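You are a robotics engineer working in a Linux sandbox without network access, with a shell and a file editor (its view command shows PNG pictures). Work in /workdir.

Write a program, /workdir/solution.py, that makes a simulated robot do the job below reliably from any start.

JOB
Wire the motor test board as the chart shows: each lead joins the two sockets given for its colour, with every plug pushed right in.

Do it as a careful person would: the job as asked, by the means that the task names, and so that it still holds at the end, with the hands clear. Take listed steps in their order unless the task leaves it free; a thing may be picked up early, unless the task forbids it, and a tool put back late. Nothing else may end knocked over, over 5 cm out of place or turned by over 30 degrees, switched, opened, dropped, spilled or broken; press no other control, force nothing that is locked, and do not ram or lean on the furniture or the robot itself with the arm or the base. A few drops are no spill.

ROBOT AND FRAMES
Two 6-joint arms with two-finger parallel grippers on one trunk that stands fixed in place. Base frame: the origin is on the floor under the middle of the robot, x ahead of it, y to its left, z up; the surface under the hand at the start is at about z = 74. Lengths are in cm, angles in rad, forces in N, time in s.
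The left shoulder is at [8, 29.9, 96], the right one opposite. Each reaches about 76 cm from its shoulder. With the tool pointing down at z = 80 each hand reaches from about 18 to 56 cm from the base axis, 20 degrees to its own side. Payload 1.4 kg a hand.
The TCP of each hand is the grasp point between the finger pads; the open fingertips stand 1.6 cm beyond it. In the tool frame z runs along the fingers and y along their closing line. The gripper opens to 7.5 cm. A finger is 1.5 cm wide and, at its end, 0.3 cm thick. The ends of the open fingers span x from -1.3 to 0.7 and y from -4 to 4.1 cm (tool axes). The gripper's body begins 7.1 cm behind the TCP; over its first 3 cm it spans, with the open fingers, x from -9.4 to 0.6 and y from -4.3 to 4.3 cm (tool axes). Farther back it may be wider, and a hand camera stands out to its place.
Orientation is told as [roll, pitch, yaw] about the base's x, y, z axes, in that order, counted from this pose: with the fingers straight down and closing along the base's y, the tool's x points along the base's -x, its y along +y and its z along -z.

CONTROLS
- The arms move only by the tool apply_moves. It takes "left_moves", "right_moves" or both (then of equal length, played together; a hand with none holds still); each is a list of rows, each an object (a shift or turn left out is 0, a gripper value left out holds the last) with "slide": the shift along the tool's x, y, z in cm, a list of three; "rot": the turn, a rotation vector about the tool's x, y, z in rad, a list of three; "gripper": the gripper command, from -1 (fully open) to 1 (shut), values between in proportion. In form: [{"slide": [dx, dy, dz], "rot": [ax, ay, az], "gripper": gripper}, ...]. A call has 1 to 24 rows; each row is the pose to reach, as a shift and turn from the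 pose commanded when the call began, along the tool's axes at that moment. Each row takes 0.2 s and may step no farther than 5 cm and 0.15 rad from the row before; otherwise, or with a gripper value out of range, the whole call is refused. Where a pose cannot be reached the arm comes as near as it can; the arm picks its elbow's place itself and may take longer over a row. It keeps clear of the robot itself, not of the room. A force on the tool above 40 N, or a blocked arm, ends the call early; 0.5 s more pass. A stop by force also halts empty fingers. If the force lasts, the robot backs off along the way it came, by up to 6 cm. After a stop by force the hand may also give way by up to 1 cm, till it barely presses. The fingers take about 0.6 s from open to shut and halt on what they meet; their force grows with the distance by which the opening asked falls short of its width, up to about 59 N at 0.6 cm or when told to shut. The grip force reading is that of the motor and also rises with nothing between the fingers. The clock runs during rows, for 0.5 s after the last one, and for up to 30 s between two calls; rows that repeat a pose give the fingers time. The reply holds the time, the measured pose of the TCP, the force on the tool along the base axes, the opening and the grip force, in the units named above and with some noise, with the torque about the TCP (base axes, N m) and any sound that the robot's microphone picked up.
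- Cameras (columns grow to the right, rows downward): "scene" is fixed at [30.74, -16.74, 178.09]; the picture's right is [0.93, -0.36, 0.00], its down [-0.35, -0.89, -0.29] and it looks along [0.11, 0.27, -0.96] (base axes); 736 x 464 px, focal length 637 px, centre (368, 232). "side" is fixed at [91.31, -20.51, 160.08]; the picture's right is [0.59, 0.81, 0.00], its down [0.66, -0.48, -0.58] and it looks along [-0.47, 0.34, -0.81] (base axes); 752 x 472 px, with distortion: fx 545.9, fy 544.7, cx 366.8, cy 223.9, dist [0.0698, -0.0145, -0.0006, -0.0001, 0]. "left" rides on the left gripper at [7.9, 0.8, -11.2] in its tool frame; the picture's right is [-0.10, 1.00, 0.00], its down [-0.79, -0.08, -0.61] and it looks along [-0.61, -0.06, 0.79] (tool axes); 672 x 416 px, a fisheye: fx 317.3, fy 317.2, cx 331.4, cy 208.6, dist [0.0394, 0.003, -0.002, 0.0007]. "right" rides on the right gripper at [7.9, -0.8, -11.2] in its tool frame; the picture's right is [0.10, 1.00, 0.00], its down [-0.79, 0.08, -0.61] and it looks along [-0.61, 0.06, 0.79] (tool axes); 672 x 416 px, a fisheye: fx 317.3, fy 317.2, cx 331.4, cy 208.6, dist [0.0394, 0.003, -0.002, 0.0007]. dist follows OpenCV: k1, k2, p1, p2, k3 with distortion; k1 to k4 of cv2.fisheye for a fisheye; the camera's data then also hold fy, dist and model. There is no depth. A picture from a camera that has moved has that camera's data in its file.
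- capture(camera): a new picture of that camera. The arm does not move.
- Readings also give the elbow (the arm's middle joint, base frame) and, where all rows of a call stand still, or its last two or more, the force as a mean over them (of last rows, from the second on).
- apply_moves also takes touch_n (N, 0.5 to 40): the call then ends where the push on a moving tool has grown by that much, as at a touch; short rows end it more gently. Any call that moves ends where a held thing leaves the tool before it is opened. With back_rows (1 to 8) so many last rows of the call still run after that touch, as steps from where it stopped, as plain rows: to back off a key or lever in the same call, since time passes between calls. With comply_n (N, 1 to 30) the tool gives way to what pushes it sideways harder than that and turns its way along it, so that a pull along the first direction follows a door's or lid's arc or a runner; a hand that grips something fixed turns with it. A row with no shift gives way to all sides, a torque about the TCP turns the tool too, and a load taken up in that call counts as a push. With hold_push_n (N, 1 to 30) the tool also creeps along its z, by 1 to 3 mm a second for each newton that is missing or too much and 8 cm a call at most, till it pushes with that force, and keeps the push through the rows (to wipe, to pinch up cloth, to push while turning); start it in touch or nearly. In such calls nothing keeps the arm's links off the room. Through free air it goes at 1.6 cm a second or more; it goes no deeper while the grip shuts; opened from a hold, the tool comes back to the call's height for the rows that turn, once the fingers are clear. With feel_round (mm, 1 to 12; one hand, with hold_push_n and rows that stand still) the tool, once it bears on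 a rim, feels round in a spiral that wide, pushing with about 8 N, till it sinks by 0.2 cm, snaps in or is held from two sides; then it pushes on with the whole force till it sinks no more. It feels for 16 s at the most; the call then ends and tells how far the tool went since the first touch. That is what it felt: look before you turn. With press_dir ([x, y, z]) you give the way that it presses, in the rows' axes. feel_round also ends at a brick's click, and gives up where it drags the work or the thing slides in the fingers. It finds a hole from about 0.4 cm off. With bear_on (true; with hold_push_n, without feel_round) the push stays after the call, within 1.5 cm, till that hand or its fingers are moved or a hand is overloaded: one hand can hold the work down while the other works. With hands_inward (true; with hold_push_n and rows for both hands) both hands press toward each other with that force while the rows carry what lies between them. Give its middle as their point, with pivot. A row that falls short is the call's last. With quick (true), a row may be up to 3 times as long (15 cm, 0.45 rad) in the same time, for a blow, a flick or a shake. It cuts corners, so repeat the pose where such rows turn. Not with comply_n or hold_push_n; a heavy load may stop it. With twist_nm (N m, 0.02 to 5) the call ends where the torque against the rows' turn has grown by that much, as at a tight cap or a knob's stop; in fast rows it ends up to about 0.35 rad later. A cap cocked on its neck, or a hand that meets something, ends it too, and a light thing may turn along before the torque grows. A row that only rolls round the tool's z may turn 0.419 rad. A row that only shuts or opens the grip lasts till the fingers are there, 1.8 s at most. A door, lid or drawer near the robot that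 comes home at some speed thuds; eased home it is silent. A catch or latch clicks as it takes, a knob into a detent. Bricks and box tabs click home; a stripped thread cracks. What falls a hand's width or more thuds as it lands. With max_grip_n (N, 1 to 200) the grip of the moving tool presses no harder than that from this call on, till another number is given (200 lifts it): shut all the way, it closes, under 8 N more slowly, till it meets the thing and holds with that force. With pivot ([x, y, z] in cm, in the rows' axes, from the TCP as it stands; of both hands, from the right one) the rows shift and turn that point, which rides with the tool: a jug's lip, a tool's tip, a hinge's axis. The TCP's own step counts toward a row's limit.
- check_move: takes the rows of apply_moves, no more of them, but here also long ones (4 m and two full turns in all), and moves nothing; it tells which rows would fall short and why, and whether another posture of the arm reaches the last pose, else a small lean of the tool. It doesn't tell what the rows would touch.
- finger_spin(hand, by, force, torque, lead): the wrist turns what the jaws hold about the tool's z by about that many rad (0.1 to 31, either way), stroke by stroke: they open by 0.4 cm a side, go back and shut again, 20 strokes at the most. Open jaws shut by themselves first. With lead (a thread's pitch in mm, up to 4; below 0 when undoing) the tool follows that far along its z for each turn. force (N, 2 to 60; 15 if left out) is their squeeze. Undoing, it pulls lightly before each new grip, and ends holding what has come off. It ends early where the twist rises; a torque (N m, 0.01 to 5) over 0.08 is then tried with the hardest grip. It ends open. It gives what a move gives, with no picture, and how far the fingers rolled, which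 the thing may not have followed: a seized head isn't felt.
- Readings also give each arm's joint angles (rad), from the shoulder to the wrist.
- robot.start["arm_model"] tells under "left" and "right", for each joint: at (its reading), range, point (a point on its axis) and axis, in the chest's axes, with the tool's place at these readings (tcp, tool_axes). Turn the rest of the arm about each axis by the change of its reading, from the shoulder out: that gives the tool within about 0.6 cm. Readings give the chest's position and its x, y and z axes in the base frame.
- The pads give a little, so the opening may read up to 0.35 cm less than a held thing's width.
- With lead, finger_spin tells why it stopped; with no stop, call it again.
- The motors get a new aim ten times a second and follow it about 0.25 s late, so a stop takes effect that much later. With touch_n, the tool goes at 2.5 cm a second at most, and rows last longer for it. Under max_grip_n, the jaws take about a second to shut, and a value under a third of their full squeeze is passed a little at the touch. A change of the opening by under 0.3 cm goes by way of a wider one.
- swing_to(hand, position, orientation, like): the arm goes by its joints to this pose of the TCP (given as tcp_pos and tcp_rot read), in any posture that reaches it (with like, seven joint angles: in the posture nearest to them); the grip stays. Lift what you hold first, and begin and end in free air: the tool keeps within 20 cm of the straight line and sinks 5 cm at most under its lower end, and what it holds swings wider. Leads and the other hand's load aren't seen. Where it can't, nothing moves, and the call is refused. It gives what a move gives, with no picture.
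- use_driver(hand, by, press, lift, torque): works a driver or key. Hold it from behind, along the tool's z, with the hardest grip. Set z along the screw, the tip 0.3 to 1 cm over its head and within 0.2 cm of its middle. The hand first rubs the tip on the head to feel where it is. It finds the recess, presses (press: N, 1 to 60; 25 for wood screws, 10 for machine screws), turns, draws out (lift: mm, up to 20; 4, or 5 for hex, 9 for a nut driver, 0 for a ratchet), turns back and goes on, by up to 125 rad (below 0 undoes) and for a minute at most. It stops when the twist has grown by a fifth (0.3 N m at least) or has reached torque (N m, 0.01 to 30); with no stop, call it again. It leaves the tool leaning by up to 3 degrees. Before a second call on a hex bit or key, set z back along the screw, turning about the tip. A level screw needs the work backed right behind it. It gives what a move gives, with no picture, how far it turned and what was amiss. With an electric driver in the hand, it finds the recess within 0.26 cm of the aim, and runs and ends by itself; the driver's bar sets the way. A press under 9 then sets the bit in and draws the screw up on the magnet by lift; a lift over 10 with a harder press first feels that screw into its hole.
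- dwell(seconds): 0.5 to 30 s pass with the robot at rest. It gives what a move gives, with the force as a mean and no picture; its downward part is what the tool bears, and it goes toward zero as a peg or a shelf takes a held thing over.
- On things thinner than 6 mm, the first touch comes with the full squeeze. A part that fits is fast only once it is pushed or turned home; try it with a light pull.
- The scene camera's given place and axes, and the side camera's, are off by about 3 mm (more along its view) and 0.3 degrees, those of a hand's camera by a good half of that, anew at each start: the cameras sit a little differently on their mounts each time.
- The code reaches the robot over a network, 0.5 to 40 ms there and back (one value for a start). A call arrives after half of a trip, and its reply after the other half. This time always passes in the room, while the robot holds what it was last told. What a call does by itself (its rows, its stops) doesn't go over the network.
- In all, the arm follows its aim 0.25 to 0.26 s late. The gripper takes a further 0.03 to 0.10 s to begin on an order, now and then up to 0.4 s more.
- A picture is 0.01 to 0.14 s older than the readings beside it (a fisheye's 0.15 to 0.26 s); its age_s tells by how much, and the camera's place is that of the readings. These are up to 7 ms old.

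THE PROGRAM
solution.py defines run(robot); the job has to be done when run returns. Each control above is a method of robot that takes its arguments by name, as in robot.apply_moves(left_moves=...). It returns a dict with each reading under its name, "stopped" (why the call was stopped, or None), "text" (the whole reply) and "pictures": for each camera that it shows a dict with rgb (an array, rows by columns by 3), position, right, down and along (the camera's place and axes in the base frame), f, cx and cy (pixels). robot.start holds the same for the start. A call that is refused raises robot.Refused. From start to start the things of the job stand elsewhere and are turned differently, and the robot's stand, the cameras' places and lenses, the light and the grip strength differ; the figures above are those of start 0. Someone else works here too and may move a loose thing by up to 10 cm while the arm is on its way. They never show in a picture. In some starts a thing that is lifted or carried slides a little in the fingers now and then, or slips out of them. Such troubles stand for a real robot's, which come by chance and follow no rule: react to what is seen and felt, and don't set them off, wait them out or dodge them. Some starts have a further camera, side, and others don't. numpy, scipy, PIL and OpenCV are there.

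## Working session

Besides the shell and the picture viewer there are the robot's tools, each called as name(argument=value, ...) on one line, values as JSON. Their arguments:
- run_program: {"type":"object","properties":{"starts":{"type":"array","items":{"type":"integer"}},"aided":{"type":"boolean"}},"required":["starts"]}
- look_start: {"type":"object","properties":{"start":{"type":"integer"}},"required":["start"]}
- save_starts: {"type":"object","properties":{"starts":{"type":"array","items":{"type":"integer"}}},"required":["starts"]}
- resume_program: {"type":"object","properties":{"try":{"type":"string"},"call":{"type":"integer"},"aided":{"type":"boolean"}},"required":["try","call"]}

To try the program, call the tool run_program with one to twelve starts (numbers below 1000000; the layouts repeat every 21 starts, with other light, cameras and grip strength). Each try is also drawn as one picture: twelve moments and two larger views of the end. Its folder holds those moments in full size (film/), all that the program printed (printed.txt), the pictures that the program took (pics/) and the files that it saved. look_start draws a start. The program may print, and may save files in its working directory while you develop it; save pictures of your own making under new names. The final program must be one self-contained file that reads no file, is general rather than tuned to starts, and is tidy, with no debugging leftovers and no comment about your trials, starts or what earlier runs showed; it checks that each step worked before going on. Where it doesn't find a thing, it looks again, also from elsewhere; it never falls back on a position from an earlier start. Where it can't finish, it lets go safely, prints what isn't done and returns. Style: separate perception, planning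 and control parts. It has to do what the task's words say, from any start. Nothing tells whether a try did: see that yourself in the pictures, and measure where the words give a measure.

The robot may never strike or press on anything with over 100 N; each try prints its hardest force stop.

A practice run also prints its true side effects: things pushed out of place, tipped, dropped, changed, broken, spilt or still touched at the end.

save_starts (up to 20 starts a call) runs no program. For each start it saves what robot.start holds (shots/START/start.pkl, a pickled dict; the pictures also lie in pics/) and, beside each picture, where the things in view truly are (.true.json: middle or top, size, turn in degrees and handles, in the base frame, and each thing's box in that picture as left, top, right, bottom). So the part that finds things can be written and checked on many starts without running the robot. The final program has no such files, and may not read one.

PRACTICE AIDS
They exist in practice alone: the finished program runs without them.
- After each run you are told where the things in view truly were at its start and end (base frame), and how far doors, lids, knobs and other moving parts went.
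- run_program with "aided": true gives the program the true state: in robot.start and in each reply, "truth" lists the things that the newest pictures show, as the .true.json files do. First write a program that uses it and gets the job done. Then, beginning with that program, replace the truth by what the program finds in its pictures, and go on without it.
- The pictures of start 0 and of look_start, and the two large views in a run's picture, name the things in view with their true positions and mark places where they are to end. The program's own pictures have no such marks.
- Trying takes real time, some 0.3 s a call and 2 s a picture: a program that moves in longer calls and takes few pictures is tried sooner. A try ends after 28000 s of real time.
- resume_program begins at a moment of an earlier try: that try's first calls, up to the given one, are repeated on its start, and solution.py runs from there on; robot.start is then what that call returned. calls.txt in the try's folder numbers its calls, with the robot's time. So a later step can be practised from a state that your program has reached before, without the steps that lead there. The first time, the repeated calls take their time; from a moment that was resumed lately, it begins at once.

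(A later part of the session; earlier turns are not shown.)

```bash
cd /workdir; cat src/70_job.py; cat src/90_dev.py
```

```text
# ----------------------------------------------------------------------------------------------
# The job
# ----------------------------------------------------------------------------------------------

CHART = {"red": (0, 2), "yellow": (1, 4), "green": (5, 8), "blue": (6, 9), "black": (3, 7)}
SURVEY_LEANS = (-7 * DEG, 14 * DEG)
MOST_SETBACKS = 14


class Job:
    def __init__(self, robot):
        self.rig = Rig(robot)
        self.arms = self.rig.arms
        self.skills = self.planner = None
        self.chart = CHART  # for each colour its two sockets, the left one first
        self.setbacks = Counter()
        self.colour = None  # of the lead in work

    def find_board(self):
        """Find the board with the fixed cameras; the hands' cameras have to bear that out."""
        eye, pictures = BoardEye(), self.rig.robot.start["pictures"]
        fixed = [camera for camera in pictures if camera not in HANDS]
        views = [View(pictures[camera]) for camera in fixed]
        for hand in HANDS:
            self.rig.anchor(hand)
        for attempt in range(4):
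            self.skills = Skills(self.rig, eye, eye.agree(views))
            self.planner = self.skills.planner
            note("board", board=self.planner.board.p)  #DEV
            looks = self.skills.survey(SURVEY_LEANS[1], 5.0 * attempt)
            if any(placed for _, placed in looks):
                return
            views = [view for view, _ in looks] + [self.rig.picture(camera) for camera in fixed]
        raise Trouble("the board wasn't found")

    def unwired(self):
        seated = self.planner.seated if self.planner else {}
        return [colour for colour in COLOURS if list(seated.values()).count(colour) < 2]

    def find_leads(self):
        """Find the leads that are still to be wired; look from elsewhere while one is missing."""
        evidences = []
        for out in (0.0, 9.0, -4.0):
            for lean in SURVEY_LEANS:
                evidences += [Evidence(view, 40) for view, _ in self.skills.survey(lean, out)]
            leads = {colour: self.skills.lead_eye.find(evidences, colour) for colour in self.unwired()}
            if all(lead and len(lead.plugs) == 2 for lead in leads.values()):
                break
        self.planner.leads = {colour: lead for colour, lead in leads.items() if lead}

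    def wire_next(self):
        self.find_leads()
        picks = self.planner.next_picks(self.setbacks)
        if not picks:
            raise Trouble("no lead was found that a hand can take")
        note("next", picks={hand: plug.colour for hand, plug in picks.items()})  #DEV
        for hand, plug in picks.items():
            self.colour = plug.colour
            self.skills.pick(hand, plug, len(picks) == 2)
        if len(picks) == 1:
            self.setbacks[self.colour] += 1
            return self.skills.lay_down()
        for hand, index in zip(HANDS, self.chart[self.colour]):
            self.skills.plug_in(hand, index)

    def clear_up(self):
        """After a setback: get the lead in work back on the bench, and both hands empty."""
        skills, seated = self.skills, self.planner.seated
        for hand, arm in self.arms.items():
            if arm.opening < 0.2 and hand in skills.in_socket:
                skills.leave(hand)
            elif arm.opening < 0.2:
                arm.held = None
            elif hand in skills.in_socket:
                skills.pull(hand)
        for colour in self.unwired():
            for hand, index in zip(HANDS, self.chart[colour]):
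                if index in seated:
                    skills.unplug(hand, index)
        if any(arm.held for arm in self.arms.values()):
            skills.lay_down()

    def do(self):
        if not self.planner:  #DEV
            self.find_board()
        while self.unwired() and sum(self.setbacks.values()) < MOST_SETBACKS:
            checkpoint(self)  #DEV
            try:
                self.clear_up()
                self.wire_next()
            except Trouble as trouble:
                print(f"Setback: {trouble}")
                note("TROUBLE", what=trouble)  #DEV
                self.setbacks[self.colour] += 1
        self.skills.survey(SURVEY_LEANS[1])


def run(robot):
    Job(robot).do()


# ---- development layer
import os, pickle, time, traceback, glob, json
np.set_printoptions(precision=2, suppress=True, linewidth=200)
class D:
    calls = 0; truth = []; t = 0; log = []; t0 = time.time(); pic = {}; robot = None
class Spy:
    def __init__(s, robot): s.r = robot; s.start = robot.start; s.Refused = robot.Refused; D.truth = robot.start.get('truth', [])
    def __getattr__(s, name):
        def f(**kw):
            r = getattr(s.r, name)(**kw); D.calls += 1; D.t = r.get('time', D.t); D.truth = r.get('truth', D.truth)
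            if name == 'capture': D.pic[kw['camera']] = D.calls
            extra = [l for l in r['text'].split('\n') if l and not l.startswith(('left_', 'right_', 'time', 'chest', 'left joints a', 'right joints a', 'taken', 'heard: snap', 'stops so far'))]
            if name != 'capture' and (extra or r.get('stopped')): print('   !', D.calls, name, r.get('stopped'), extra, file=LOGF)
            D.log.append(('call', D.calls, name, kw, {k: v for k, v in r.items() if k not in ('pictures', 'text')}))
            return r
        return f
def fmt(v):
    if isinstance(v, Grasp): return str(np.degrees([v.lean, v.swing, v.heel]).round().astype(int)) + 'N' * v.narrow + 'H' * v.high
    return str(np.round(v, 2)) if isinstance(v, (np.ndarray, float)) else str(v)
LOGF = open('notes.txt', 'a', buffering=1) if os.path.basename(os.getcwd())[:3].isdigit() else None
def note(kind, **kw):
    print(f'[{D.calls} t{D.t:.0f} r{time.time()-D.t0:.0f}]', kind, *[f'{k}={fmt(v)}' for k, v in kw.items()], file=LOGF)
def true_plug(colour, near):
    ts = [t for t in D.truth if t['name'] == colour + ' plug']
    return min(ts, key=lambda t: norm(np.array(t['centre']) - near)) if ts else None
def note_look(job, hand, view, fixed, doubt):
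    arm = job.arms[hand]; v = fixed.pose if fixed else view
    D.log.append(('look', D.calls, hand, (v.p, v.R), fixed is not None, {h: (a.pose.p, a.pose.R, a.opening, a.held and (a.held.colour, a.held.centre, a.held.axis), a.q, a.read.p, a.read.R) for h, a in job.arms.items()}, dict(job.planner.seated), (job.planner.board.p, job.planner.board.R), D.truth))
    if fixed:
        tw = (view * arm.mount.inv()).twist_to(fixed.pose * arm.mount.inv())
        if norm(tw[:3]) > 0.4 or fixed.dev[2].sum() < 10: note('look ' + hand, doubt=doubt, n=int(fixed.dev[2].sum()), d=tw[:3], a=np.degrees(tw[3:]))
    else: note('look ' + hand + ' NOFIX')
def note_plugs(kind, plugs):
    out = []
    for p in plugs:
        t = true_plug(p.colour, p.centre)
        if p.score > 0.25: out.append(f"{p.centre.round(1)}h{np.degrees(np.arctan2(p.axis[1], p.axis[0])):.0f} s{p.score:.2f}" + (f" e{(p.centre + .4 * p.axis - t['centre']).round(1)}" if t else ''))
    note(kind + ' ' + (plugs[0].colour if plugs else '-') + ' ' + ' | '.join(out))
def note_held(job, hand, plug, views):
    arm = job.arms[hand]; h = plug.seen_from(arm.pose); t = true_plug(plug.colour, plug.centre)
    D.log.append(('held', D.calls, hand, dict(D.pic), (h.centre, h.axis)))
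    note('inhand ' + hand, s=plug.score, parts=plug.parts, dtip=h.tip - arm.held.tip, tip=h.tip, pitch=float(np.degrees(np.arctan2(h.axis[2], h.axis[0]))), tilt=float(np.degrees(np.arccos(-plug.axis[2]))), truth=t and (plug.centre + .4 * plug.axis - t['centre'], t['tilt']))
def note_tip(job, hand, index):
    arm = job.arms[hand]; s = job.planner.socket(index); col = arm.held.colour if arm.held else job.planner.seated.get(index); t = col and true_plug(col, s)
    note(f'tip {index}', est=arm.pose.out(arm.held.tip) - s if arm.held else None, truth=t and (t['centre'], t['tilt']))
def note_push(job, hand, index, upright, heard):
    arm = job.arms[hand]; s = job.planner.socket(index); t = true_plug(arm.held.colour, s); tip = arm.held.tip; pose = arm.pose_bearing(tip)
    note('push', F=arm.force.round(1), felt=arm.felt_at(tip).round(1), tip=pose.out(tip) - s, rot=np.degrees(turn_of(pose.R @ upright.T)).round(1), heard=heard, truth=t and (t['centre'], t['tilt']))
def note_seat(job, hand, index):
    t = true_plug(job.planner.seated[index], job.planner.socket(index)); note(f'SEAT {index} {job.planner.seated[index]}', truth=t and (t['centre'], t['tilt']))
def opt(name, default=None):
    return json.load(open('/workdir/opt.json')).get(name, default)
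def note_travel(job):
    f = [float(norm(a.force)) for a in job.arms.values()]
    if max(f) > 4: note('travel force', f=np.array(f))
    if opt('film') and any(a.held for a in job.arms.values()):
        cv2.imwrite(f'f{D.calls:04d}.png', job.rig.picture(opt('film')).rgb[..., ::-1])
    if D.t > opt('limit', 900): raise KeyError('dev time limit')
def checkpoint(job):
    robot = job.rig.robot; job.rig.robot = None; s = job.skills; eyes = s.board_eye, s.lead_eye; s.board_eye = s.lead_eye = None
    import cloudless
    cloudless.dump((D.calls, D.t, job), f'ck_{D.calls}.pkl')
    job.rig.robot = robot; s.board_eye, s.lead_eye = eyes; note('checkpoint'); save_log()
def save_log(): pickle.dump(D.log, open('log.pkl', 'wb'))
_run = run
def run(robot):
    import sys; sys.path.insert(0, '/workdir'); import cloudless
    spy = Spy(robot)
    try:
        if robot.start.get('time', 1) > 0 or 'time' not in robot.start:
            D.calls, D.t, job = cloudless.load(open('/workdir/resume.txt').read().strip(), globals())
            job.rig.robot = spy; job.skills.board_eye, job.skills.lead_eye = BoardEye(), LeadEye(job.planner.board); job.do()
        elif os.path.exists('/workdir/mode.txt'): exec(open('/workdir/mode.txt').read(), dict(globals(), spy=spy))
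        else: _run(spy)
    except Exception: traceback.print_exc(file=sys.stdout)
    finally: note('end'); save_log()
```

```bash
cd /workdir; cat src/60_skills.py
```

```text
# ----------------------------------------------------------------------------------------------
# Control: what the hands can do with a plug
# ----------------------------------------------------------------------------------------------

HOME_FORCE, MOST_FORCE = 11.5, 19.0  # on a plug that has snapped in, and on one that hasn't
CAUGHT_FORCE = 8.0  # more than the joints' friction shows in free air


class Skills:
    """Each of these checks its own result, and raises Trouble where that isn't right."""

    def __init__(self, rig, board_eye, board):
        self.rig, self.arms, self.board_eye = rig, rig.arms, board_eye
        self.lead_eye = LeadEye(board)
        self.planner = Planner(self.arms, board)
        self.yaws = {}  # the way the hand faced at each socket that it filled
        self.in_socket = {}  # for a hand whose plug may stick in a socket, which one

    def look(self, hand):
        """A view from a hand, and whether the board in it told where that hand is."""
        arm, view = self.arms[hand], self.rig.hide_hands(self.rig.picture(hand), hand)
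        of_board = view.at(view.pose)
        for plug in self.planner.plugs_at({hand: self.planner.here(hand) for hand in HANDS}):
            for corners in plug.corners():
                of_board.hide(corners, 1)
        for doubt in (1.2, 0.6, 3.0) if arm.calibration.latest else (3.0, 5.0):
            fixed = self.board_eye.fix(of_board, self.planner.board, doubt)
            if fixed:
                arm.calibration.add(arm.q, arm.read.twist_to(fixed.pose * arm.mount.inv()))
                view = view.at(fixed.pose)
                break
        note_look(self, hand, of_board.pose, fixed, doubt)  #DEV
        return view, fixed is not None

    def travel(self, goals, grips=None, stride=3.5):
        """Take the hands to their goals; if something holds one of them back, they return."""
        starts = {hand: self.planner.here(hand) for hand in goals}
        ways = self.planner.journey(goals, stride) if all(goals.values()) else None
        if not ways:
            raise Trouble("there is no free way for the hands")
        self.rig.follow(ways, grips)
        note_travel(self)  #DEV
        pull = max(norm(arm.force) for arm in self.arms.values())
        if pull > CAUGHT_FORCE:
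            self.rig.follow({hand: way[::-1] + [starts[hand]] for hand, way in ways.items()})
            raise Trouble(f"something held a hand back with {pull:.0f} N")
        for hand, arm in self.arms.items():
            if arm.held and arm.opening < 0.2:
                raise Trouble(f"the {hand} hand has lost the {arm.held.colour} plug")

    def survey(self, lean, out=0.0):
        """A look at the bench from both hands."""
        self.travel({hand: self.planner.survey(hand, lean, out) for hand in HANDS}, {hand: OPENING for hand in HANDS})
        return [self.look(hand) for hand in HANDS]

    def grasp_of(self, hand, plug, to_plug_in):
        grasp, _ = self.planner.grasp(hand, plug, to_plug_in)
        if not grasp:
            raise Trouble(f"the {hand} hand has no room to take the {plug.colour} plug")
        return grasp

    def come_over(self, hand, plug, to_plug_in):
        """Bring a hand over a lying plug; returns the plug as it is seen from there."""
        planner = self.planner
        for _ in range(4):
            grasp = self.grasp_of(hand, plug, to_plug_in)
            low, *stops = (planner.stop(hand, grasp.pose(plug).shifted(rise * UP)) for rise in (0, *LOOK_RISES))
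            stops = [stop for stop in stops if stop]
            for stop in stops:
                self.travel({hand: stop, OTHER[hand]: planner.make_way(OTHER[hand], [low, stops[0], stop])},
                            {hand: grasp.opening})
                view, fixed = self.look(hand)
                found = self.lead_eye.find_again(view, plug)
                if found and fixed:
                    break
            if not found:
                break
            before, plug = plug, found
            if norm(plug.centre - before.centre) < 1.5 and plug.axis @ before.axis > np.cos(14 * DEG):
                return plug
            if norm(plug.centre - before.centre) > 3.0 and not self.arms[OTHER[hand]].held:
                break
        raise Trouble(f"the {plug.colour} plug isn't where it was")

    def close_on(self, hand, plug):
        arm = self.arms[hand]
        self.rig.grip(hand, 0)
        held = plug.seen_from(arm.pose)
        note("held", opening=arm.opening, centre=held.centre, axis=held.axis)  #DEV
        if 0.85 < arm.opening < 1.35:
            arm.held = Plug(plug.colour, held.centre * (1, 0, 1), unit(held.axis * (1, 0, 1)))
        return arm.held

    def pick(self, hand, plug, to_plug_in):
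        """Take a plug from the bench."""
        arm, rig = self.arms[hand], self.rig
        for _ in range(2):
            plug = self.come_over(hand, plug, to_plug_in)
            grasp = self.grasp_of(hand, plug, to_plug_in)
            pose = grasp.pose(plug)
            rig.nudge(hand, pose.shifted(1.6 * UP), stride=2.0, opening=grasp.opening)
            rig.aim(hand, np.zeros(3), pose.p + 1.6 * UP, 0.15, 2)
            rig.aim(hand, np.zeros(3), pose.p, 0.12, 2)
            note("grasp", grasp=grasp, error=pose.twist_to(arm.pose))  #DEV
            if self.close_on(hand, plug):
                rig.shift(hand, 2.5 * UP - 0.7 * plug.axis)
                if arm.opening > 0.85:
                    return
            print(f"the {hand} fingers closed to {arm.opening:.1f} cm, which isn't a plug's width")
            rig.grip(hand, grasp.opening)
            arm.held = None
            rig.shift(hand, 3 * UP)
        raise Trouble(f"the {hand} hand got no hold of the {plug.colour} plug")

    def measure(self, hand):
        """Find how the plug sits in the fingers, by the cameras of both hands."""
        arm = self.arms[hand]
        views = {camera: self.look(camera)[0] for camera in HANDS}
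        views[hand].hidden = np.zeros_like(views[hand].hidden)
        views[OTHER[hand]] = self.rig.hide_hands(views[OTHER[hand]], OTHER[hand], 1)
        plug = max((fit_outline(list(views.values()), arm.held, arm.pose, spread)
                    for spread in ((0.3, 0.15, 0.3, 0.1, 0.01), (0.6, 0.15, 0.5, 0.22, 0.01))),
                   key=lambda plug: plug.score)
        note_held(self, hand, plug, views)  #DEV
        if plug.score < 0.25:
            raise Trouble(f"the {plug.colour} plug can't be made out in the {hand} hand")
        arm.held = plug.seen_from(arm.pose)

    def approach(self, hand, held, index):
        approach = self.planner.approach(hand, held, index)
        if not approach:
            raise Trouble(f"the {hand} hand can't bring the {held.colour} plug to {SOCKET_NAMES[index]}")
        return approach

    def hover(self, hand, index, yaw):
        """Set the pin's tip just over a socket, by eye."""
        arm, rig, socket = self.arms[hand], self.rig, self.planner.socket(index)
        rig.nudge(hand, holding_pose(arm.held, socket + 2.0 * UP, yaw), stride=2.0, rest=2)
        self.look(hand)
        rig.nudge(hand, holding_pose(arm.held, socket + 0.7 * UP, yaw))
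        for _ in range(3):
            rig.aim(hand, arm.held.tip, socket + 0.7 * UP, 0.1, 3)
            self.look(hand)
            note_tip(self, hand, index)  #DEV
            if norm((arm.pose.out(arm.held.tip) - socket)[:2]) < 0.2:
                break
        rig.aim(hand, arm.held.tip, socket + 0.2 * UP, 0.09, 4)
        note_tip(self, hand, index)  #DEV

    def press(self, hand, index):
        """Push the plug in by steps, upright and free of side load; whether it snapped home. A pin that
        stands on the rim is moved round till it sinks, and so is one that sticks."""
        arm, rig, socket = self.arms[hand], self.rig, self.planner.socket(index)
        upright, tip, heard = arm.pose.R, arm.held.tip, ""
        rim_stirs, stuck_stirs = [0.45, 0.8], [0.25]

        def depth():
            return (socket - arm.pose_bearing(tip).out(tip))[2]
        self.in_socket[hand] = index
        rig.shift(hand, -0.55 * UP, stride=0.3, rest=2)
        for _ in range(24):
            force, snapped = arm.felt_at(tip)[2], "snap" in heard
            note_push(self, hand, index, upright, heard)  #DEV
            on_rim = not snapped and force > 2.5 and depth() < (0.6 if force > 7 else 0.3)
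            if on_rim and rim_stirs:
                if force > 6:
                    rig.push(hand, tip, np.zeros(6), 0.75 * (arm.felt_at(tip) - 3.5 * UP))
                before = depth()
                heard += rig.stir(hand, rim_stirs.pop(0))
                if depth() > before + 0.2:
                    rim_stirs = []
            elif force > (HOME_FORCE if snapped else 9.0 if on_rim else MOST_FORCE):
                break
            elif force > HOME_FORCE + 2.5 and stuck_stirs:
                heard += rig.stir(hand, stuck_stirs.pop())
            else:
                heard += rig.drive(hand, tip, upright, -0.2, 0.7 + 0.08 * force)
        rig.ease(hand, tip)
        note_push(self, hand, index, upright, heard)  #DEV
        return "snap" in heard

    def pull(self, hand):
        """Draw the held plug straight out of its socket."""
        arm, socket = self.arms[hand], self.planner.socket(self.in_socket[hand])
        upright, tip = arm.pose.R, arm.held.tip
        for _ in range(20):
            note_push(self, hand, self.in_socket[hand], upright, "")  #DEV
            if (arm.pose_bearing(tip).out(tip) - socket)[2] > 0.3:
                del self.in_socket[hand]
                return self.rig.shift(hand, 1.5 * UP)
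            if arm.felt_at(tip)[2] < -MOST_FORCE:
                break
            self.rig.drive(hand, tip, upright, 0.35, 1.2)
        self.rig.ease(hand, tip)
        raise Trouble(f"the {arm.held.colour} plug doesn't come out of its socket")

    def leave(self, hand):
        """Let go of a plug that stands in a socket, and draw back."""
        arm, index = self.arms[hand], self.in_socket.pop(hand)
        self.planner.seated[index], arm.held = arm.held.colour, None
        self.rig.grip(hand, OPENING)
        self.rig.shift(hand, -7 * heading(self.yaws[index]) + 2 * UP, stride=2.0, rest=2)

    def plug_in(self, hand, index):
        """Put the held plug in a socket, right home, and let go."""
        arm, other = self.arms[hand], OTHER[hand]
        for _ in range(3):
            approach = self.approach(hand, arm.held, index)
            if not self.arms[other].held:
                self.travel({other: approach.plugging[other]}, stride=2.5)
            self.travel(approach.measuring, stride=2.5)
            self.measure(hand)
            approach = self.approach(hand, arm.held, index)
            self.travel(approach.plugging, stride=2.5)
            self.yaws[index] = approach.yaw
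            self.hover(hand, index, approach.yaw)
            if self.press(hand, index):
                self.leave(hand)
                note_seat(self, hand, index)  #DEV
                return
            print(f"the {arm.held.colour} plug didn't snap into {SOCKET_NAMES[index]}")
            self.pull(hand)
        raise Trouble(f"the {arm.held.colour} plug won't go into {SOCKET_NAMES[index]}")

    def unplug(self, hand, index):
        """Take hold of a plug in a socket and draw it out."""
        arm, rig, planner = self.arms[hand], self.rig, self.planner
        plug, held = planner.standing(planner.seated[index], index), well_held(planner.seated[index])
        approach = self.approach(hand, held, index)
        self.yaws[index] = approach.yaw
        self.travel(approach.plugging, {hand: OPENING}, stride=2.5)
        self.look(hand)
        pose, back = holding_pose(held, plug.tip + 0.15 * UP, self.yaws[index]), -heading(self.yaws[index])
        rig.nudge(hand, pose.shifted(3.5 * back + 1.0 * UP), stride=2.0, rest=2)
        self.look(hand)
        rig.nudge(hand, pose.shifted(2.0 * back + 0.2 * UP))
        rig.aim(hand, np.zeros(3), pose.p, 0.12, 3)
        if not self.close_on(hand, plug):
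            rig.grip(hand, OPENING)
            rig.shift(hand, 7 * back + 2 * UP, stride=2.0)
            raise Trouble(f"the {hand} hand got no hold of the plug in {SOCKET_NAMES[index]}")
        self.in_socket[hand] = index
        del planner.seated[index]
        self.pull(hand)

    def lay_down(self):
        """Lay the lead that the hands hold on the bench, along the board. Held by one end, it is
        first lifted till it hangs free, and its other end is set down on the far side."""
        planner, hands = self.planner, [hand for hand in HANDS if self.arms[hand].held]
        if len(hands) == 1:
            hand, = hands
            aside = SIDE[hand] * planner.board.into(self.arms[hand].pose.p)[1]
            stops = [planner.hanging(hand, np.linspace(aside, 5, 4), 29), planner.hanging(hand, (-14, -8, -2, 4), 24)]
            way = planner.make_way(OTHER[hand], list(filter(None, stops + [planner.laying(hand, 3.0)])))
            self.travel({OTHER[hand]: way})
            for stop in stops:
                self.travel({hand: stop}, stride=2.0)
        for height in (3.0, 0.6):
            self.travel({hand: planner.laying(hand, height) for hand in hands}, stride=2.0)
        for hand in hands:
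            self.arms[hand].held = None
        self.rig.play({}, {hand: OPENING for hand in hands}, rest=2)
        self.rig.play({hand: [self.arms[hand].command.shifted(rise * UP) for rise in (2, 4, 6)] for hand in hands})
```

```bash
cd /workdir; cat src/40_planning.py
```

```text
# ----------------------------------------------------------------------------------------------
# Planning: poses
# ----------------------------------------------------------------------------------------------

LEAN = 30 * DEG  # of the hand along a lying plug
GRIP_BACK, GRIP_RISE = 0.75, 1.1  # of the TCP, from the middle of the plug
OPENING = 2.5
LOOK_RISES = (4.5, 14.0)  # of the hand over its grasp, for a last look
STATION = np.array([-7.0, 0, 4.0])  # of the pin's tip from its socket, while the plug is measured
STATION_SPAN = 12.0  # farther to the side, a camera next to the plug sees too little of the board
HAND_GAP = 3.5


@dataclass(frozen=True)
class Grasp:
    """The hand leans back over the cable, with its camera on the side of the pin. It may be swung
    off the plug's line, heeled over to one side, opened less, or kept high enough to pass over
    another cable."""
    lean: float = LEAN
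    swing: float = 0.0
    heel: float = 0.0
    narrow: bool = False
    high: bool = False

    @property
    def opening(self):
        return OPENING - 0.5 * self.narrow + 0.7 * abs(self.swing)

    @property
    def awkwardness(self):
        return ((self.swing / 0.4) ** 2 + (self.heel / 0.25) ** 2 + abs(self.lean - LEAN) / 0.15
                + 0.6 * self.narrow + 1.0 * self.high)

    def pose(self, plug):
        axis = turn(self.swing * UP) @ plug.axis
        up = turn(self.heel * axis) @ unit(UP - axis * axis[2])
        R = tool_axes(axis * np.sin(self.lean) - up * np.cos(self.lean), axis)
        pose = Pose(plug.centre - GRIP_BACK * plug.axis + GRIP_RISE * up, R)
        tips = pose.out([finger_points(self.opening, side)[:4] for side in (1, -1)])
        lowest = max(plug.centre[2] - BODY_WIDTH / 2 + 0.1, BENCH_Z + 0.5 * self.high)
        return pose.shifted(max(0.0, lowest - tips[..., 2].min()) * UP)

    def crowding(self, pose, balls):
        """How far any of these balls comes too near the space over which the fingers close."""
        x, y, z = pose.into(balls[:, :3]).T
        low, high, thick = (np.interp(z, FINGER_CUTS[::-1, 0], FINGER_CUTS[::-1, k]) for k in (1, 2, 3))
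        outside = np.c_[z - FINGER_CUTS[0, 0], 0.75 * (low - x), x - high, np.abs(y) - self.opening / 2 - thick]
        return (balls[:, 3] + 0.12 - norm(np.maximum(outside, 0))).max(initial=0.0)


GRASPS = sorted((Grasp(*np.array(angles) * DEG, narrow, high) for *angles, narrow, high in itertools.product(
    (30, 26, 10), (0, 10, -10, 20, -20, 30, -30), (0, 8, -8, 16, -16), (False, True), (False, True))),
    key=lambda grasp: grasp.awkwardness)


def well_held(colour):
    """A plug as the plainest grasp holds it, in the tool frame."""
    plug = Plug(colour, LYING_Z * UP, AHEAD)
    return plug.seen_from(Grasp().pose(plug))


def holding_pose(held, tip, yaw, dip=np.pi / 2):
    """The tool's pose in which the held plug has its tip at a point and dips under the level by this
    much, while the hand's camera faces this way."""
    axis = -heading(yaw) * np.cos(dip) - UP * np.sin(dip)
    R = tool_axes(axis, heading(yaw + np.pi / 2)) @ tool_axes(held.axis, LEFT).T
    return Pose(tip - R @ held.tip, R)


def look_pose(eye, target, above, aside=0.0):
    """The tool's pose with its camera at a point, seeing the target this far above the middle of its
    picture, and turned this far to the left of it."""
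    sight = unit(target - eye)
    ahead = turn(aside * UP) @ unit(sight * (1, 1, 0))
    lean = CAMERA_DIP + above - np.arcsin(-sight[2])
    R = tool_axes(ahead * np.sin(lean) - UP * np.cos(lean), -ahead * np.cos(lean) - UP * np.sin(lean))
    return Pose(eye - R @ CAMERA_IN_TOOL, R)


def cable_needed(a, b):
    """About how much cable it takes to join two plugs without a sharp bend."""
    return norm((a.tail - 2.0 * a.axis) - (b.tail - 2.0 * b.axis)) + 4.0


@dataclass
class Approach:
    """How a plug is brought to a socket: the way its hand faces, and the stops of both hands while it
    is measured and while it is put in."""
    yaw: float
    measuring: dict
    plugging: dict


@dataclass
class Stop:
    """A true pose of a tool, and the joints' readings there."""
    pose: Pose
    q: np.ndarray

    def towards(self, other, part):
        return Stop(self.pose.moved(part * self.pose.twist_to(other.pose)), self.q + part * (other.q - self.q))


def paced(ways, stride, swing=0.125):
    """Ways of equal length in steps of at most a stride, a swing and a joint's pace; gentle at the
    ends."""
    def effort(a, b):
        twist = a.pose.twist_to(b.pose)
        return max(norm(twist[:3]) / stride, norm(twist[3:]) / swing, np.abs(a.q - b.q).max() / 0.2, 1e-6)
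    total = np.r_[0, np.cumsum(np.max([list(map(effort, way, way[1:])) for way in ways.values()], axis=0))]
    steps = np.r_[0.5, np.ones(int(total[-1])), 0.5]
    marks = np.interp(np.cumsum(steps)[:-1] / steps.sum() * total[-1], total, np.arange(len(total)))
    return {hand: [way[int(at)].towards(way[int(at) + 1], at % 1) for at in marks] + way[-1:]
            for hand, way in ways.items()}


# ----------------------------------------------------------------------------------------------
# Planning: room, routes and the order of the work
# ----------------------------------------------------------------------------------------------

class Planner:
    """Knows the board and what stands in it, and plans for both arms."""

    def __init__(self, arms, board):
        self.arms, self.board = arms, board
        self.seated = {}  # the colour in each filled socket
        self.leads = {}  # those last seen on the bench, by colour

    @property
    def yaw(self):
        return turn_of(self.board.R)[2]

    def socket(self, index):
        return self.board.out(SOCKETS[index])

    def standing(self, colour, index):
        """A plug as it stands in a socket."""
        return Plug(colour, self.socket(index) + BODY_LENGTH / 2 * UP, -UP)

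    def room(self, pose, opening, held=None):
        """The least distance of a hand and its plug from the board, the plugs in it and the bench."""
        points = pose.out(np.vstack([hand_points(opening)] + ([held.tip] if held else [])))
        solids = BOARD_SOLIDS + tuple((SOCKETS[i] - (0.8, 0.8, 0), SOCKETS[i] + (0.8, 0.8, 5)) for i in self.seated)
        low, high = np.array(solids).transpose(1, 0, 2)
        fingertips = norm(points - pose.p) < 4.5
        return min(box_distance(self.board.into(points)[:, None], low, high).min(),
                   (points[:, 2] - BENCH_Z + 2.0 * fingertips).min())

    def stop(self, hand, pose, margin=0.05):
        """The stop at a pose, or None if that is out of reach."""
        arm = self.arms[hand]
        q = arm.chain.posture(pose, 0.0)
        if q is None:
            return None
        q, miss = arm.chain.inverse(arm.as_read(pose, q), q, margin)
        return Stop(pose, q) if miss < 0.05 else None

    def here(self, hand):
        return Stop(self.arms[hand].pose, self.arms[hand].q)

    def apart(self, stops):
        """The gap between the two arms."""
        (a, ra), (b, rb) = (self.arms[hand].chain.skeleton(stops[hand].q) for hand in HANDS)
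        return (norm(a[:, None] - b) - ra[:, None] - rb).min()

    def clear_of(self, hand, stop, others, gap=HAND_GAP):
        return all(self.apart({hand: stop, OTHER[hand]: other}) > gap for other in others)

    def plugs_at(self, stops):
        """The plugs that the hands hold at these stops, then those in the sockets."""
        return ([arm.held.carried_by(stops[hand].pose) for hand, arm in self.arms.items() if arm.held]
                + [self.standing(colour, index) for index, colour in self.seated.items()])

    def cable_used(self, stops):
        """The most cable that a held plug needs to the other end of its lead, where that is fast."""
        plugs = self.plugs_at(stops)
        return max((cable_needed(a, b) for a in plugs[:len(plugs) - len(self.seated)] for b in plugs
                    if a is not b and a.colour == b.colour), default=0.0)

    def route(self, hand, goal, bulge):
        """Stops on a way that keeps clear of the board. The TCP goes straight, or over a hump, while
        the tool turns as the joints would; the way may bulge to the hand's own side."""
        arm, start, best = self.arms[hand], self.here(hand), None

        def room(stop):
            return self.room(stop.pose, min(arm.opening, OPENING + 0.5), arm.held)
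        need = min(2.0, room(start), room(goal)) - 0.2
        s = np.linspace(0, 1, 25)
        joints = start.q + s[:, None] * (goal.q - start.q)
        first, last = (turn_of(stop.pose.R @ arm.chain.forward(stop.q).R.T) for stop in (start, goal))
        turns = [turn(first + t * (last - first)) @ arm.chain.forward(q).R for t, q in zip(s, joints)]
        for hump in (0, 3 * UP, 6 * UP - 2 * AHEAD, 10 * UP - 4 * AHEAD):
            line = (start.pose.p + s[:, None] * (goal.pose.p - start.pose.p)
                    + np.sin(np.pi * s)[:, None] * (hump + bulge * SIDE[hand] * LEFT))
            stops = []
            for p, R, q in zip(line, turns, joints):
                q, miss = arm.chain.inverse(arm.as_read(Pose(p, R), q), q, 0.04)
                stops.append(Stop(Pose(p, R) if miss < 0.05 else arm.as_true(arm.chain.forward(q), q), q))
            stops[0], stops[-1] = start, goal
            least = min(map(room, stops))
            if best is None or least > best[0]:
                best = least, stops
            if least >= need:
                break
        return best[1]

    def journey(self, goals, stride):
        """For each hand, a stop a row to its goal. They go round or wait for each other, to keep the
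        arms apart and the cable slack. None if that can't be had."""
        starts = {hand: self.here(hand) for hand in HANDS}
        ends = (starts, {**starts, **goals})
        gap = min(HAND_GAP, *map(self.apart, ends)) - 1.0
        cable = max(CABLE_LENGTH - 1.0, *map(self.cable_used, ends)) + 0.5
        for bulge in (0, 2.5, 5, 8):
            routes = {hand: self.route(hand, goals[hand], bulge) if hand in goals else [starts[hand]] * 25
                      for hand in HANDS}
            for wait, late in ((0, None), *itertools.product((5, 12, 24), HANDS)):
                ways = {hand: route[:1] * wait + route if hand == late else route + route[-1:] * wait
                        for hand, route in routes.items()}
                moments = (dict(zip(ways, stops)) for stops in zip(*ways.values()))
                if all(self.apart(stops) >= gap and self.cable_used(stops) <= cable for stops in moments):
                    return paced({hand: ways[hand] for hand in goals}, stride)
        return None

    def survey(self, hand, lean=0.0, out=0.0):
        """High over the leads, looking at them and at the board; farther back as the hand leans."""
        for back, height in itertools.product((29, 27, 25, 22, 19), (33, 30, 27)):
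            eye = self.board.out((-back, SIDE[hand] * (15 + out), height))
            stop = self.stop(hand, look_pose(eye, eye + self.board.R @ (1, 0, -1), 45 * DEG - CAMERA_DIP + lean))
            if stop:
                return stop
        return self.aside(hand)

    def before_chart(self, hand, aside, height):
        """Over the board, with the chart's diagram in clear view."""
        poses = (look_pose(self.board.out((-back, SIDE[hand] * aside, height)), self.board.out(ChartEye.MIDDLE), 19 * DEG)
                 for back in (10, 14, 18))
        return next(filter(None, (self.stop(hand, pose) for pose in poses)), None)

    def aside(self, hand):
        return self.stop(hand, Pose((33, SIDE[hand] * 40, 97), TOOL_DOWN))

    def watch(self, hand, target, holder, distances):
        """From beside a held plug, clear of the stops of the arm that holds it."""
        for distance, rise, swing in itertools.product(distances, (28, 20, 36), (0, 10, 20, 30)):
            way = turn(SIDE[hand] * swing * DEG * UP) @ self.board.R @ (SIDE[hand] * LEFT)
            eye = target + distance * (way * np.cos(rise * DEG) + UP * np.sin(rise * DEG))
            stop = self.stop(hand, look_pose(eye, target, 10 * DEG, -SIDE[hand] * 18 * DEG))
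            if (stop and self.room(stop.pose, OPENING, self.arms[hand].held) > 2.0 and self.clear_of(hand, stop, holder)
                    and all(self.cable_used({hand: stop, OTHER[hand]: other}) < CABLE_LENGTH - 2 for other in holder)):
                return stop
        return None

    def approach(self, hand, held, index):
        """The approach to a socket, or None. The other hand stands off after the measuring, so that the
        cable spans a wide arch and not a loop that may fall over a hand."""
        other, socket = OTHER[hand], self.socket(index)
        station = self.board.out(np.clip(SOCKETS[index], -STATION_SPAN, STATION_SPAN) + STATION)
        front = socket + self.board.R @ (STATION + 2 * AHEAD)
        for yaw in self.yaw - SIDE[hand] * np.array([0, 10, -10, 20, 30, 40]) * DEG:
            shown, before = (self.stop(hand, holding_pose(held, tip, yaw)) for tip in (station, front))
            home = self.stop(hand, holding_pose(held, socket - PIN_LENGTH * UP, yaw), 0.2)
            if shown and before and home and self.room(home.pose, OPENING) > 0:
                near = self.watch(other, station, [shown], (26, 28, 30, 33))
                far = self.watch(other, front - 3 * AHEAD, [before, home], (35, 32, 29))
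                if near and far:
                    return Approach(yaw, {hand: shown, other: near}, {hand: before, other: far})
        return None

    def grasp(self, hand, plug, to_plug_in):
        """The best grasp that has room and is in reach, and what speaks against it; or None. Only a
        leaning hand can put the plug in afterwards."""
        balls = np.vstack([np.zeros((0, 4))] + [lead.balls() for colour, lead in self.leads.items()
                                                if colour != plug.colour])
        best, least, in_reach = None, np.inf, {}
        for grasp in itertools.takewhile(lambda grasp: grasp.awkwardness < least, GRASPS):
            pose, angles = grasp.pose(plug), (grasp.lean, grasp.swing, grasp.heel)
            room = self.room(pose, grasp.opening)
            cost = grasp.awkwardness + 5 * max(0, 0.6 - room) + 8 * grasp.crowding(pose, balls)
            if room > -0.1 and cost < least and (grasp.lean > 0.8 * LEAN or not to_plug_in):
                if angles not in in_reach:
                    in_reach[angles] = all(self.stop(hand, pose.shifted(rise * UP)) for rise in (0, LOOK_RISES[0]))
                if in_reach[angles]:
                    best, least = grasp, cost
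        return best, least

    def next_picks(self, setbacks):
        """Which hand takes which plug next: both of a lead that lies free, the nearer to the board the
        better; else one plug, by which a lead is to be drawn out and laid on top."""
        options = []
        for colour, lead in self.leads.items():
            covered = sum(lead.lies_under(other) for other in self.leads.values() if other is not lead)
            late = 3.0 * setbacks[colour] - 0.5 * self.board.into(lead.line)[:, 0].mean()
            picks = dict(zip(HANDS, lead.plugs))
            cost = sum(self.grasp(*pick, True)[1] for pick in picks.items()) if len(picks) == 2 else np.inf
            options.append((late + 40 * covered + cost, picks))
            if covered or np.isinf(cost):
                options += [(late + 25 + self.grasp(hand, plug, False)[1] + 5 * (hand != HANDS[i])
                             + 0.3 * lead.pull_to_free(i, self.leads.values()), {hand: plug})
                            for hand in HANDS for i, plug in enumerate(lead.plugs)]
        cost, picks = min(options, key=lambda option: option[0], default=(np.inf, None))
        return picks if np.isfinite(cost) else None

    def holding(self, hand, options):
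        """The first stop that has room and is in reach, of these places of the held plug: how far its
        tip is before the sockets, to the hand's side and over the bench; the hand's swing and the plug's dip."""
        held = self.arms[hand].held
        for back, aside, height, swing, dip in options:
            tip = self.board.out((-back, SIDE[hand] * aside, height - PANEL_HEIGHT))
            stop = self.stop(hand, holding_pose(held, tip, self.yaw - SIDE[hand] * swing * DEG, dip * DEG))
            if stop and self.room(stop.pose, OPENING, held) > 0.2:
                return stop
        return None

    def laying(self, hand, height):
        """With the held plug over the bench before the board, pointing outward."""
        return self.holding(hand, itertools.product((18, 21, 15, 12), (20.5,), (height,), (90, 75, 105), (30, 45)))

    def hanging(self, hand, asides, height):
        """With the held plug upright and so high that the rest of the lead hangs from it."""
        return self.holding(hand, ((back, aside, height, swing, 90) for aside, back, swing
                                   in itertools.product(asides, (18, 14), (60, 30, 90))))

    def make_way(self, hand, others):
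        """A stop clear of these stops of the other arm. A hand with a plug tips outward with it."""
        arm = self.arms[hand]
        if arm.held:
            plug = arm.held.carried_by(arm.pose)
            yaw = np.arctan2(-arm.pose.R[0, 1], arm.pose.R[1, 1])
            options = (self.stop(hand, holding_pose(
                arm.held, np.r_[plug.tip[:2], BENCH_Z + 2.5] + inward * dip * heading(yaw) - back * AHEAD, yaw, dip))
                for inward, dip, back in itertools.product((2.5, -6), np.array([35, 50, 65]) * DEG, (0, 3)))
        else:
            options = (self.survey(hand, out=out) for out in (0, 8, 16, 24))
        if self.clear_of(hand, self.here(hand), others, 5.0 if arm.held and plug.axis[2] > -0.3 else HAND_GAP):
            return self.here(hand)
        return next((stop for stop in options if stop and self.room(stop.pose, OPENING, arm.held) > 1.0
                     and self.clear_of(hand, stop, others)), None)
```

```bash
cd /workdir; cat src/50_control.py; cat src/25_chart.py
```

```text
# ----------------------------------------------------------------------------------------------
# Control
# ----------------------------------------------------------------------------------------------

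MAX_ROWS = 24


class Trouble(Exception):
    """A step didn't work; the message says what was seen or felt."""


class Arm:
    """The state of one arm: what it reads, what it was told, where it truly is and what it holds."""

    def __init__(self, hand, start):
        chest = Pose(start["chest position"], orthonormal(np.array(start["chest axes"]).T))
        self.hand = hand
        self.chain = Chain(start["arm_model"][hand], chest)
        self.calibration = Calibration(self.chain)
        self.update(start)
        self.command = self.read
        self.mount = self.read.inv() * View(start["pictures"][hand]).pose
        self.held = None  # a plug, in the tool frame

    def update(self, reply):
        def reading(name):
            return np.array(reply[f"{self.hand}_{name}"], float)
        self.read = Pose(reading("tcp_pos"),
                         Rotation.from_euler("xyz", reading("tcp_rot")).as_matrix() @ TOOL_DOWN)
        self.joint_angles = reading("joint angles")
        self.q = self.joint_angles[JOINTS]
        self.opening = float(reading("opening"))
        self.force = reading("mean force" if f"{self.hand}_mean force" in reply else "force")
        self.torque = reading("wrist_torque")

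    @property
    def pose(self):
        return self.as_true(self.read, self.q)

    def as_true(self, read, q):
        return read.moved(self.calibration.twist(q))

    def as_read(self, pose, q):
        return pose.moved(-self.calibration.twist(q))

    def felt_at(self, point):
        """The force on a point under the TCP. The torque tells its sideways part a second time."""
        x, y, z = self.read.R @ point / 100
        down = self.force[2]
        return (self.force + ((self.torque[1] + x * down) / z, (y * down - self.torque[0]) / z, down)) / 2

    def pose_bearing(self, point):
        """The tool's true pose while a force on a point of it bends the wrist."""
        J = self.chain.jacobian(self.q, point)
        return self.pose.moved(self.chain.jacobian(self.q) @ (UNREAD_GIVE * (self.felt_at(point) @ J[:3]) / 100))

    def pressing_on(self, point, twist, force):
        """The command under which a point of the tool goes on by a twist and pushes harder by a force."""
        J = self.chain.jacobian(self.q, point)
        q, _ = self.chain.inverse(self.command, self.q)
        step = np.linalg.solve(J, twist) + JOINT_GIVE * (force @ J[:3]) / 100
        return self.command.moved(self.chain.forward(q).twist_to(self.chain.forward(q + step)))


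def steps_between(a, b, stride, swing=0.13):
    """Poses from a (left out) to b that lie no more than a stride and a swing apart."""
    twist = a.twist_to(b)
    n = int(max(norm(twist[:3]) / stride, norm(twist[3:]) / swing)) + 1
    return [a.moved(twist * (i + 1) / n) for i in range(n)]


class Rig:
    """Both arms and the cameras."""

    def __init__(self, robot):
        self.robot = robot
        self.arms = {hand: Arm(hand, robot.start) for hand in HANDS}

    def _note(self, reply):
        for arm in self.arms.values():
            arm.update(reply)

    def play(self, tracks, grips=None, rest=0):
        """Command the hands through poses, a row each; returns what was heard on the way."""
        grips, heard = grips or {}, ""
        tracks = {hand: list(tracks.get(hand, [])) or [self.arms[hand].command]
                  for hand in HANDS if hand in tracks or hand in grips}
        for hand, track in tracks.items():
            track[:1] = steps_between(self.arms[hand].command, track[0], 4.0, 0.14)
        length = max(map(len, tracks.values())) + rest
        for first in range(0, length, MAX_ROWS):
            rows = range(first, min(first + MAX_ROWS, length))
            parts = {hand: [track[min(i, len(track) - 1)] for i in rows] for hand, track in tracks.items()}
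            reply = self.robot.apply_moves(**{f"{hand}_moves": self._rows(hand, part, grips.get(hand))
                                              for hand, part in parts.items()})
            heard += str(reply.get("heard", ""))
            self._note(reply)
            if reply["stopped"] or "out of reach" in reply["text"]:
                for hand in parts:
                    self.anchor(hand)
                raise Trouble(f"a move ended early ({reply['stopped'] or 'a pose was out of reach'})")
            for hand, part in parts.items():
                self.arms[hand].command = part[-1]
        return heard

    def _rows(self, hand, poses, opening):
        origin, rows = self.arms[hand].command.inv(), []
        for pose in poses:
            step = origin * pose
            rows.append({"slide": step.p.tolist(), "rot": turn_of(step.R).tolist()})
            if opening is not None:
                rows[-1]["gripper"] = float(np.clip(1 - 2 * opening / FULL_OPENING, -1, 1))
        return rows

    def follow(self, ways, grips=None, rest=2):
        """Go through stops, a row each."""
        self.play({hand: [self.arms[hand].as_read(stop.pose, stop.q) for stop in way]
                   for hand, way in ways.items()}, grips, rest)

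    def anchor(self, hand):
        """Rows count from a command that isn't told; a swing to where the hand is makes it known."""
        arm = self.arms[hand]
        arm.command = arm.read
        try:
            self._note(self.robot.swing_to(
                hand=hand, position=arm.read.p.tolist(), like=arm.joint_angles.tolist(),
                orientation=Rotation.from_matrix(arm.read.R @ TOOL_DOWN).as_euler("xyz").tolist()))
        except self.robot.Refused:
            self._note(self.robot.dwell(seconds=0.5))

    def nudge(self, hand, goal, stride=1.5, rest=1, opening=None):
        """A short straight move by as much as the tool truly lacks to the goal."""
        arm = self.arms[hand]
        command = arm.command.moved(arm.read.twist_to(arm.as_read(goal, arm.q)))
        self.play({hand: steps_between(arm.command, command, stride)}, {hand: opening}, rest)

    def shift(self, hand, by, stride=1.5, rest=1):
        command = self.arms[hand].command
        self.play({hand: steps_between(command, command.shifted(by), stride)}, rest=rest)

    def aim(self, hand, point, target, within, tries=5):
        """Shift the tool till a point of it is at the target; the joints stick, so it takes tries."""
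        arm = self.arms[hand]
        for _ in range(tries):
            lack = target - arm.pose.out(point)
            if norm(lack * (1, 1, 0.5)) < within:
                break
            self.shift(hand, lack * (1.0 if norm(lack) > 0.4 else 0.8))

    def push(self, hand, point, twist, force):
        """Let a point of the tool go on by a twist and push harder by a force."""
        arm = self.arms[hand]
        return self.play({hand: steps_between(arm.command, arm.pressing_on(point, twist, force), 0.7)}, rest=2)

    def drive(self, hand, point, axes, rise, harder):
        """One step up or down of a point that runs in a guide: the tool is turned back to these axes
        and gives way to the side load."""
        arm = self.arms[hand]
        twist = np.r_[rise * UP, 0.5 * turn_of(axes @ arm.pose_bearing(point).R.T)]
        return self.push(hand, point, twist,
                         0.7 * np.clip(arm.felt_at(point), -4, 4) * (1, 1, 0) + np.sign(rise) * harder * UP)

    def ease(self, hand, point):
        """Take the load off a point of the tool that is held fast."""
        arm = self.arms[hand]
        for share in (0.75, 0.7, 0.6):
            load = arm.felt_at(point) - UP
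            if norm(load) < 2.5:
                break
            self.push(hand, point, np.zeros(6), share * load)

    def stir(self, hand, radius):
        """Move the tool round in a level spiral that widens to a radius, and back."""
        command, turns = self.arms[hand].command, np.arange(1, 22) / 7
        return self.play({hand: [command.shifted(radius * min(t / 2, 1) * heading(2 * np.pi * t)) for t in turns]
                          + [command]}, rest=2)

    def grip(self, hand, opening):
        self.play({}, {hand: opening}, rest=1)

    def picture(self, camera):
        """A new view; that of a hand is placed where the hand is thought to be, with both hands
        marked as being in the way."""
        view = View(self.robot.capture(camera=camera)["pictures"][camera])
        if camera in self.arms:
            arm = self.arms[camera]
            arm.read = view.pose * arm.mount.inv()
            view = view.at(arm.pose * arm.mount)
        return view

    def hide_hands(self, view, camera, margin=3):
        """The view with the hands marked as being in the way."""
        view = view.at(view.pose)
        view.hidden = np.zeros_like(view.hidden)
        for hand, arm in self.arms.items():
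            for piece in hand_pieces(arm.opening)[:-1 if hand == camera else None]:
                view.hide(arm.pose.out(piece), margin)
        return view


# ----------------------------------------------------------------------------------------------
# Perception: the chart
# ----------------------------------------------------------------------------------------------

class ChartEye:
    """Reads the chart's diagram. In it a row of dots stands for the sockets, pair by pair as on the
    board, and each dot has the colour of the lead that goes there."""

    MIDDLE, TILT = np.array([25.7, 0, 14.0]), 32 * DEG  # roughly, of the row on its easel; board frame
    STEP = 0.15  # cm a pixel, of the chart's flat picture

    def read(self, view, board):
        """For each colour its two sockets, the left one first; or None."""
        for farther in (0, 6, -5, 13, 22):
            ink = self._ink(view, board.shifted(farther * unit(board.out(self.MIDDLE) - view.pose.p)))
            dots = self._dots(ink)
            for first, last in itertools.permutations(dots, 2):
                row = self._row(dots, first, last)
                colours = [self._colour(ink[v - 1:v + 2, u - 1:u + 2].mean((0, 1))) for v, u in row]
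                if all(colours.count(colour) == 2 for colour in COLOURS):
                    return {colour: tuple(i for i, c in enumerate(colours) if c == colour) for colour in COLOURS}
        return None

    def _ink(self, view, board):
        """The chart laid flat: the logarithm of the paper over each pixel."""
        down, right = np.meshgrid(np.arange(-20, 20, self.STEP), np.arange(-40, 40, self.STEP), indexing="ij")
        slope = np.sin(self.TILT) * AHEAD + np.cos(self.TILT) * UP
        flat = view.sample(board.out(self.MIDDLE - down[..., None] * slope - right[..., None] * LEFT))
        level = cv2.GaussianBlur(np.log(flat.astype(np.float32) + 10), (0, 0), 0.7)
        return cv2.blur(cv2.dilate(level, np.ones((21, 21))), (15, 15)) - level

    def _dots(self, ink):
        """Rows and columns of the round spots of ink that have paper nearly all round them."""
        radius = np.hypot(*np.mgrid[-9:10, -9:10]) * self.STEP
        ring = ((radius > 0.85) & (radius < 1.25)).astype(np.float32)
        strength = ink.max(axis=2)
        marked = ramp(strength / (cv2.dilate(strength, np.ones((9, 9))) + 0.3), 0.25, 0.6)
        score = cv2.erode(marked, (radius < 0.35).astype(np.uint8)) - 1.5 * cv2.filter2D(marked, -1, ring / ring.sum())
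        score = cv2.GaussianBlur(score, (0, 0), 1.0)
        score[[0, -1]] = score[:, [0, -1]] = 0
        return np.argwhere((score > 0.15) & (score == cv2.dilate(score, np.ones((11, 11)))))

    def _row(self, dots, first, last):
        """The dots from one to another on its right, if they are ten and stand in pairs."""
        if last[1] - first[1] < 22 / self.STEP:
            return []
        way = unit(last - first)
        along, off = (dots - first) @ way, (dots - first) @ (way[1], -way[0])
        inside = np.flatnonzero((np.abs(off) < 0.5 / self.STEP) & (along > -1) & (along < norm(last - first) + 1))
        inside = inside[np.argsort(along[inside])]
        gaps = np.diff(along[inside])
        paired = len(inside) == 10 and gaps[::2].max() < gaps[1::2].min() and gaps.max() < 2 * gaps.min()
        return dots[inside] if paired else []

    @staticmethod
    def _colour(ink):
        hue, saturation, _ = cv2.cvtColor(np.exp(-ink).astype(np.float32)[None, None], cv2.COLOR_RGB2HSV)[0, 0]
        if saturation < 0.35 or ink.min() > 1.1:
            return "black"
        return min(HUES, key=lambda colour: abs((hue - HUES[colour][0] + 180) % 360 - 180))
```

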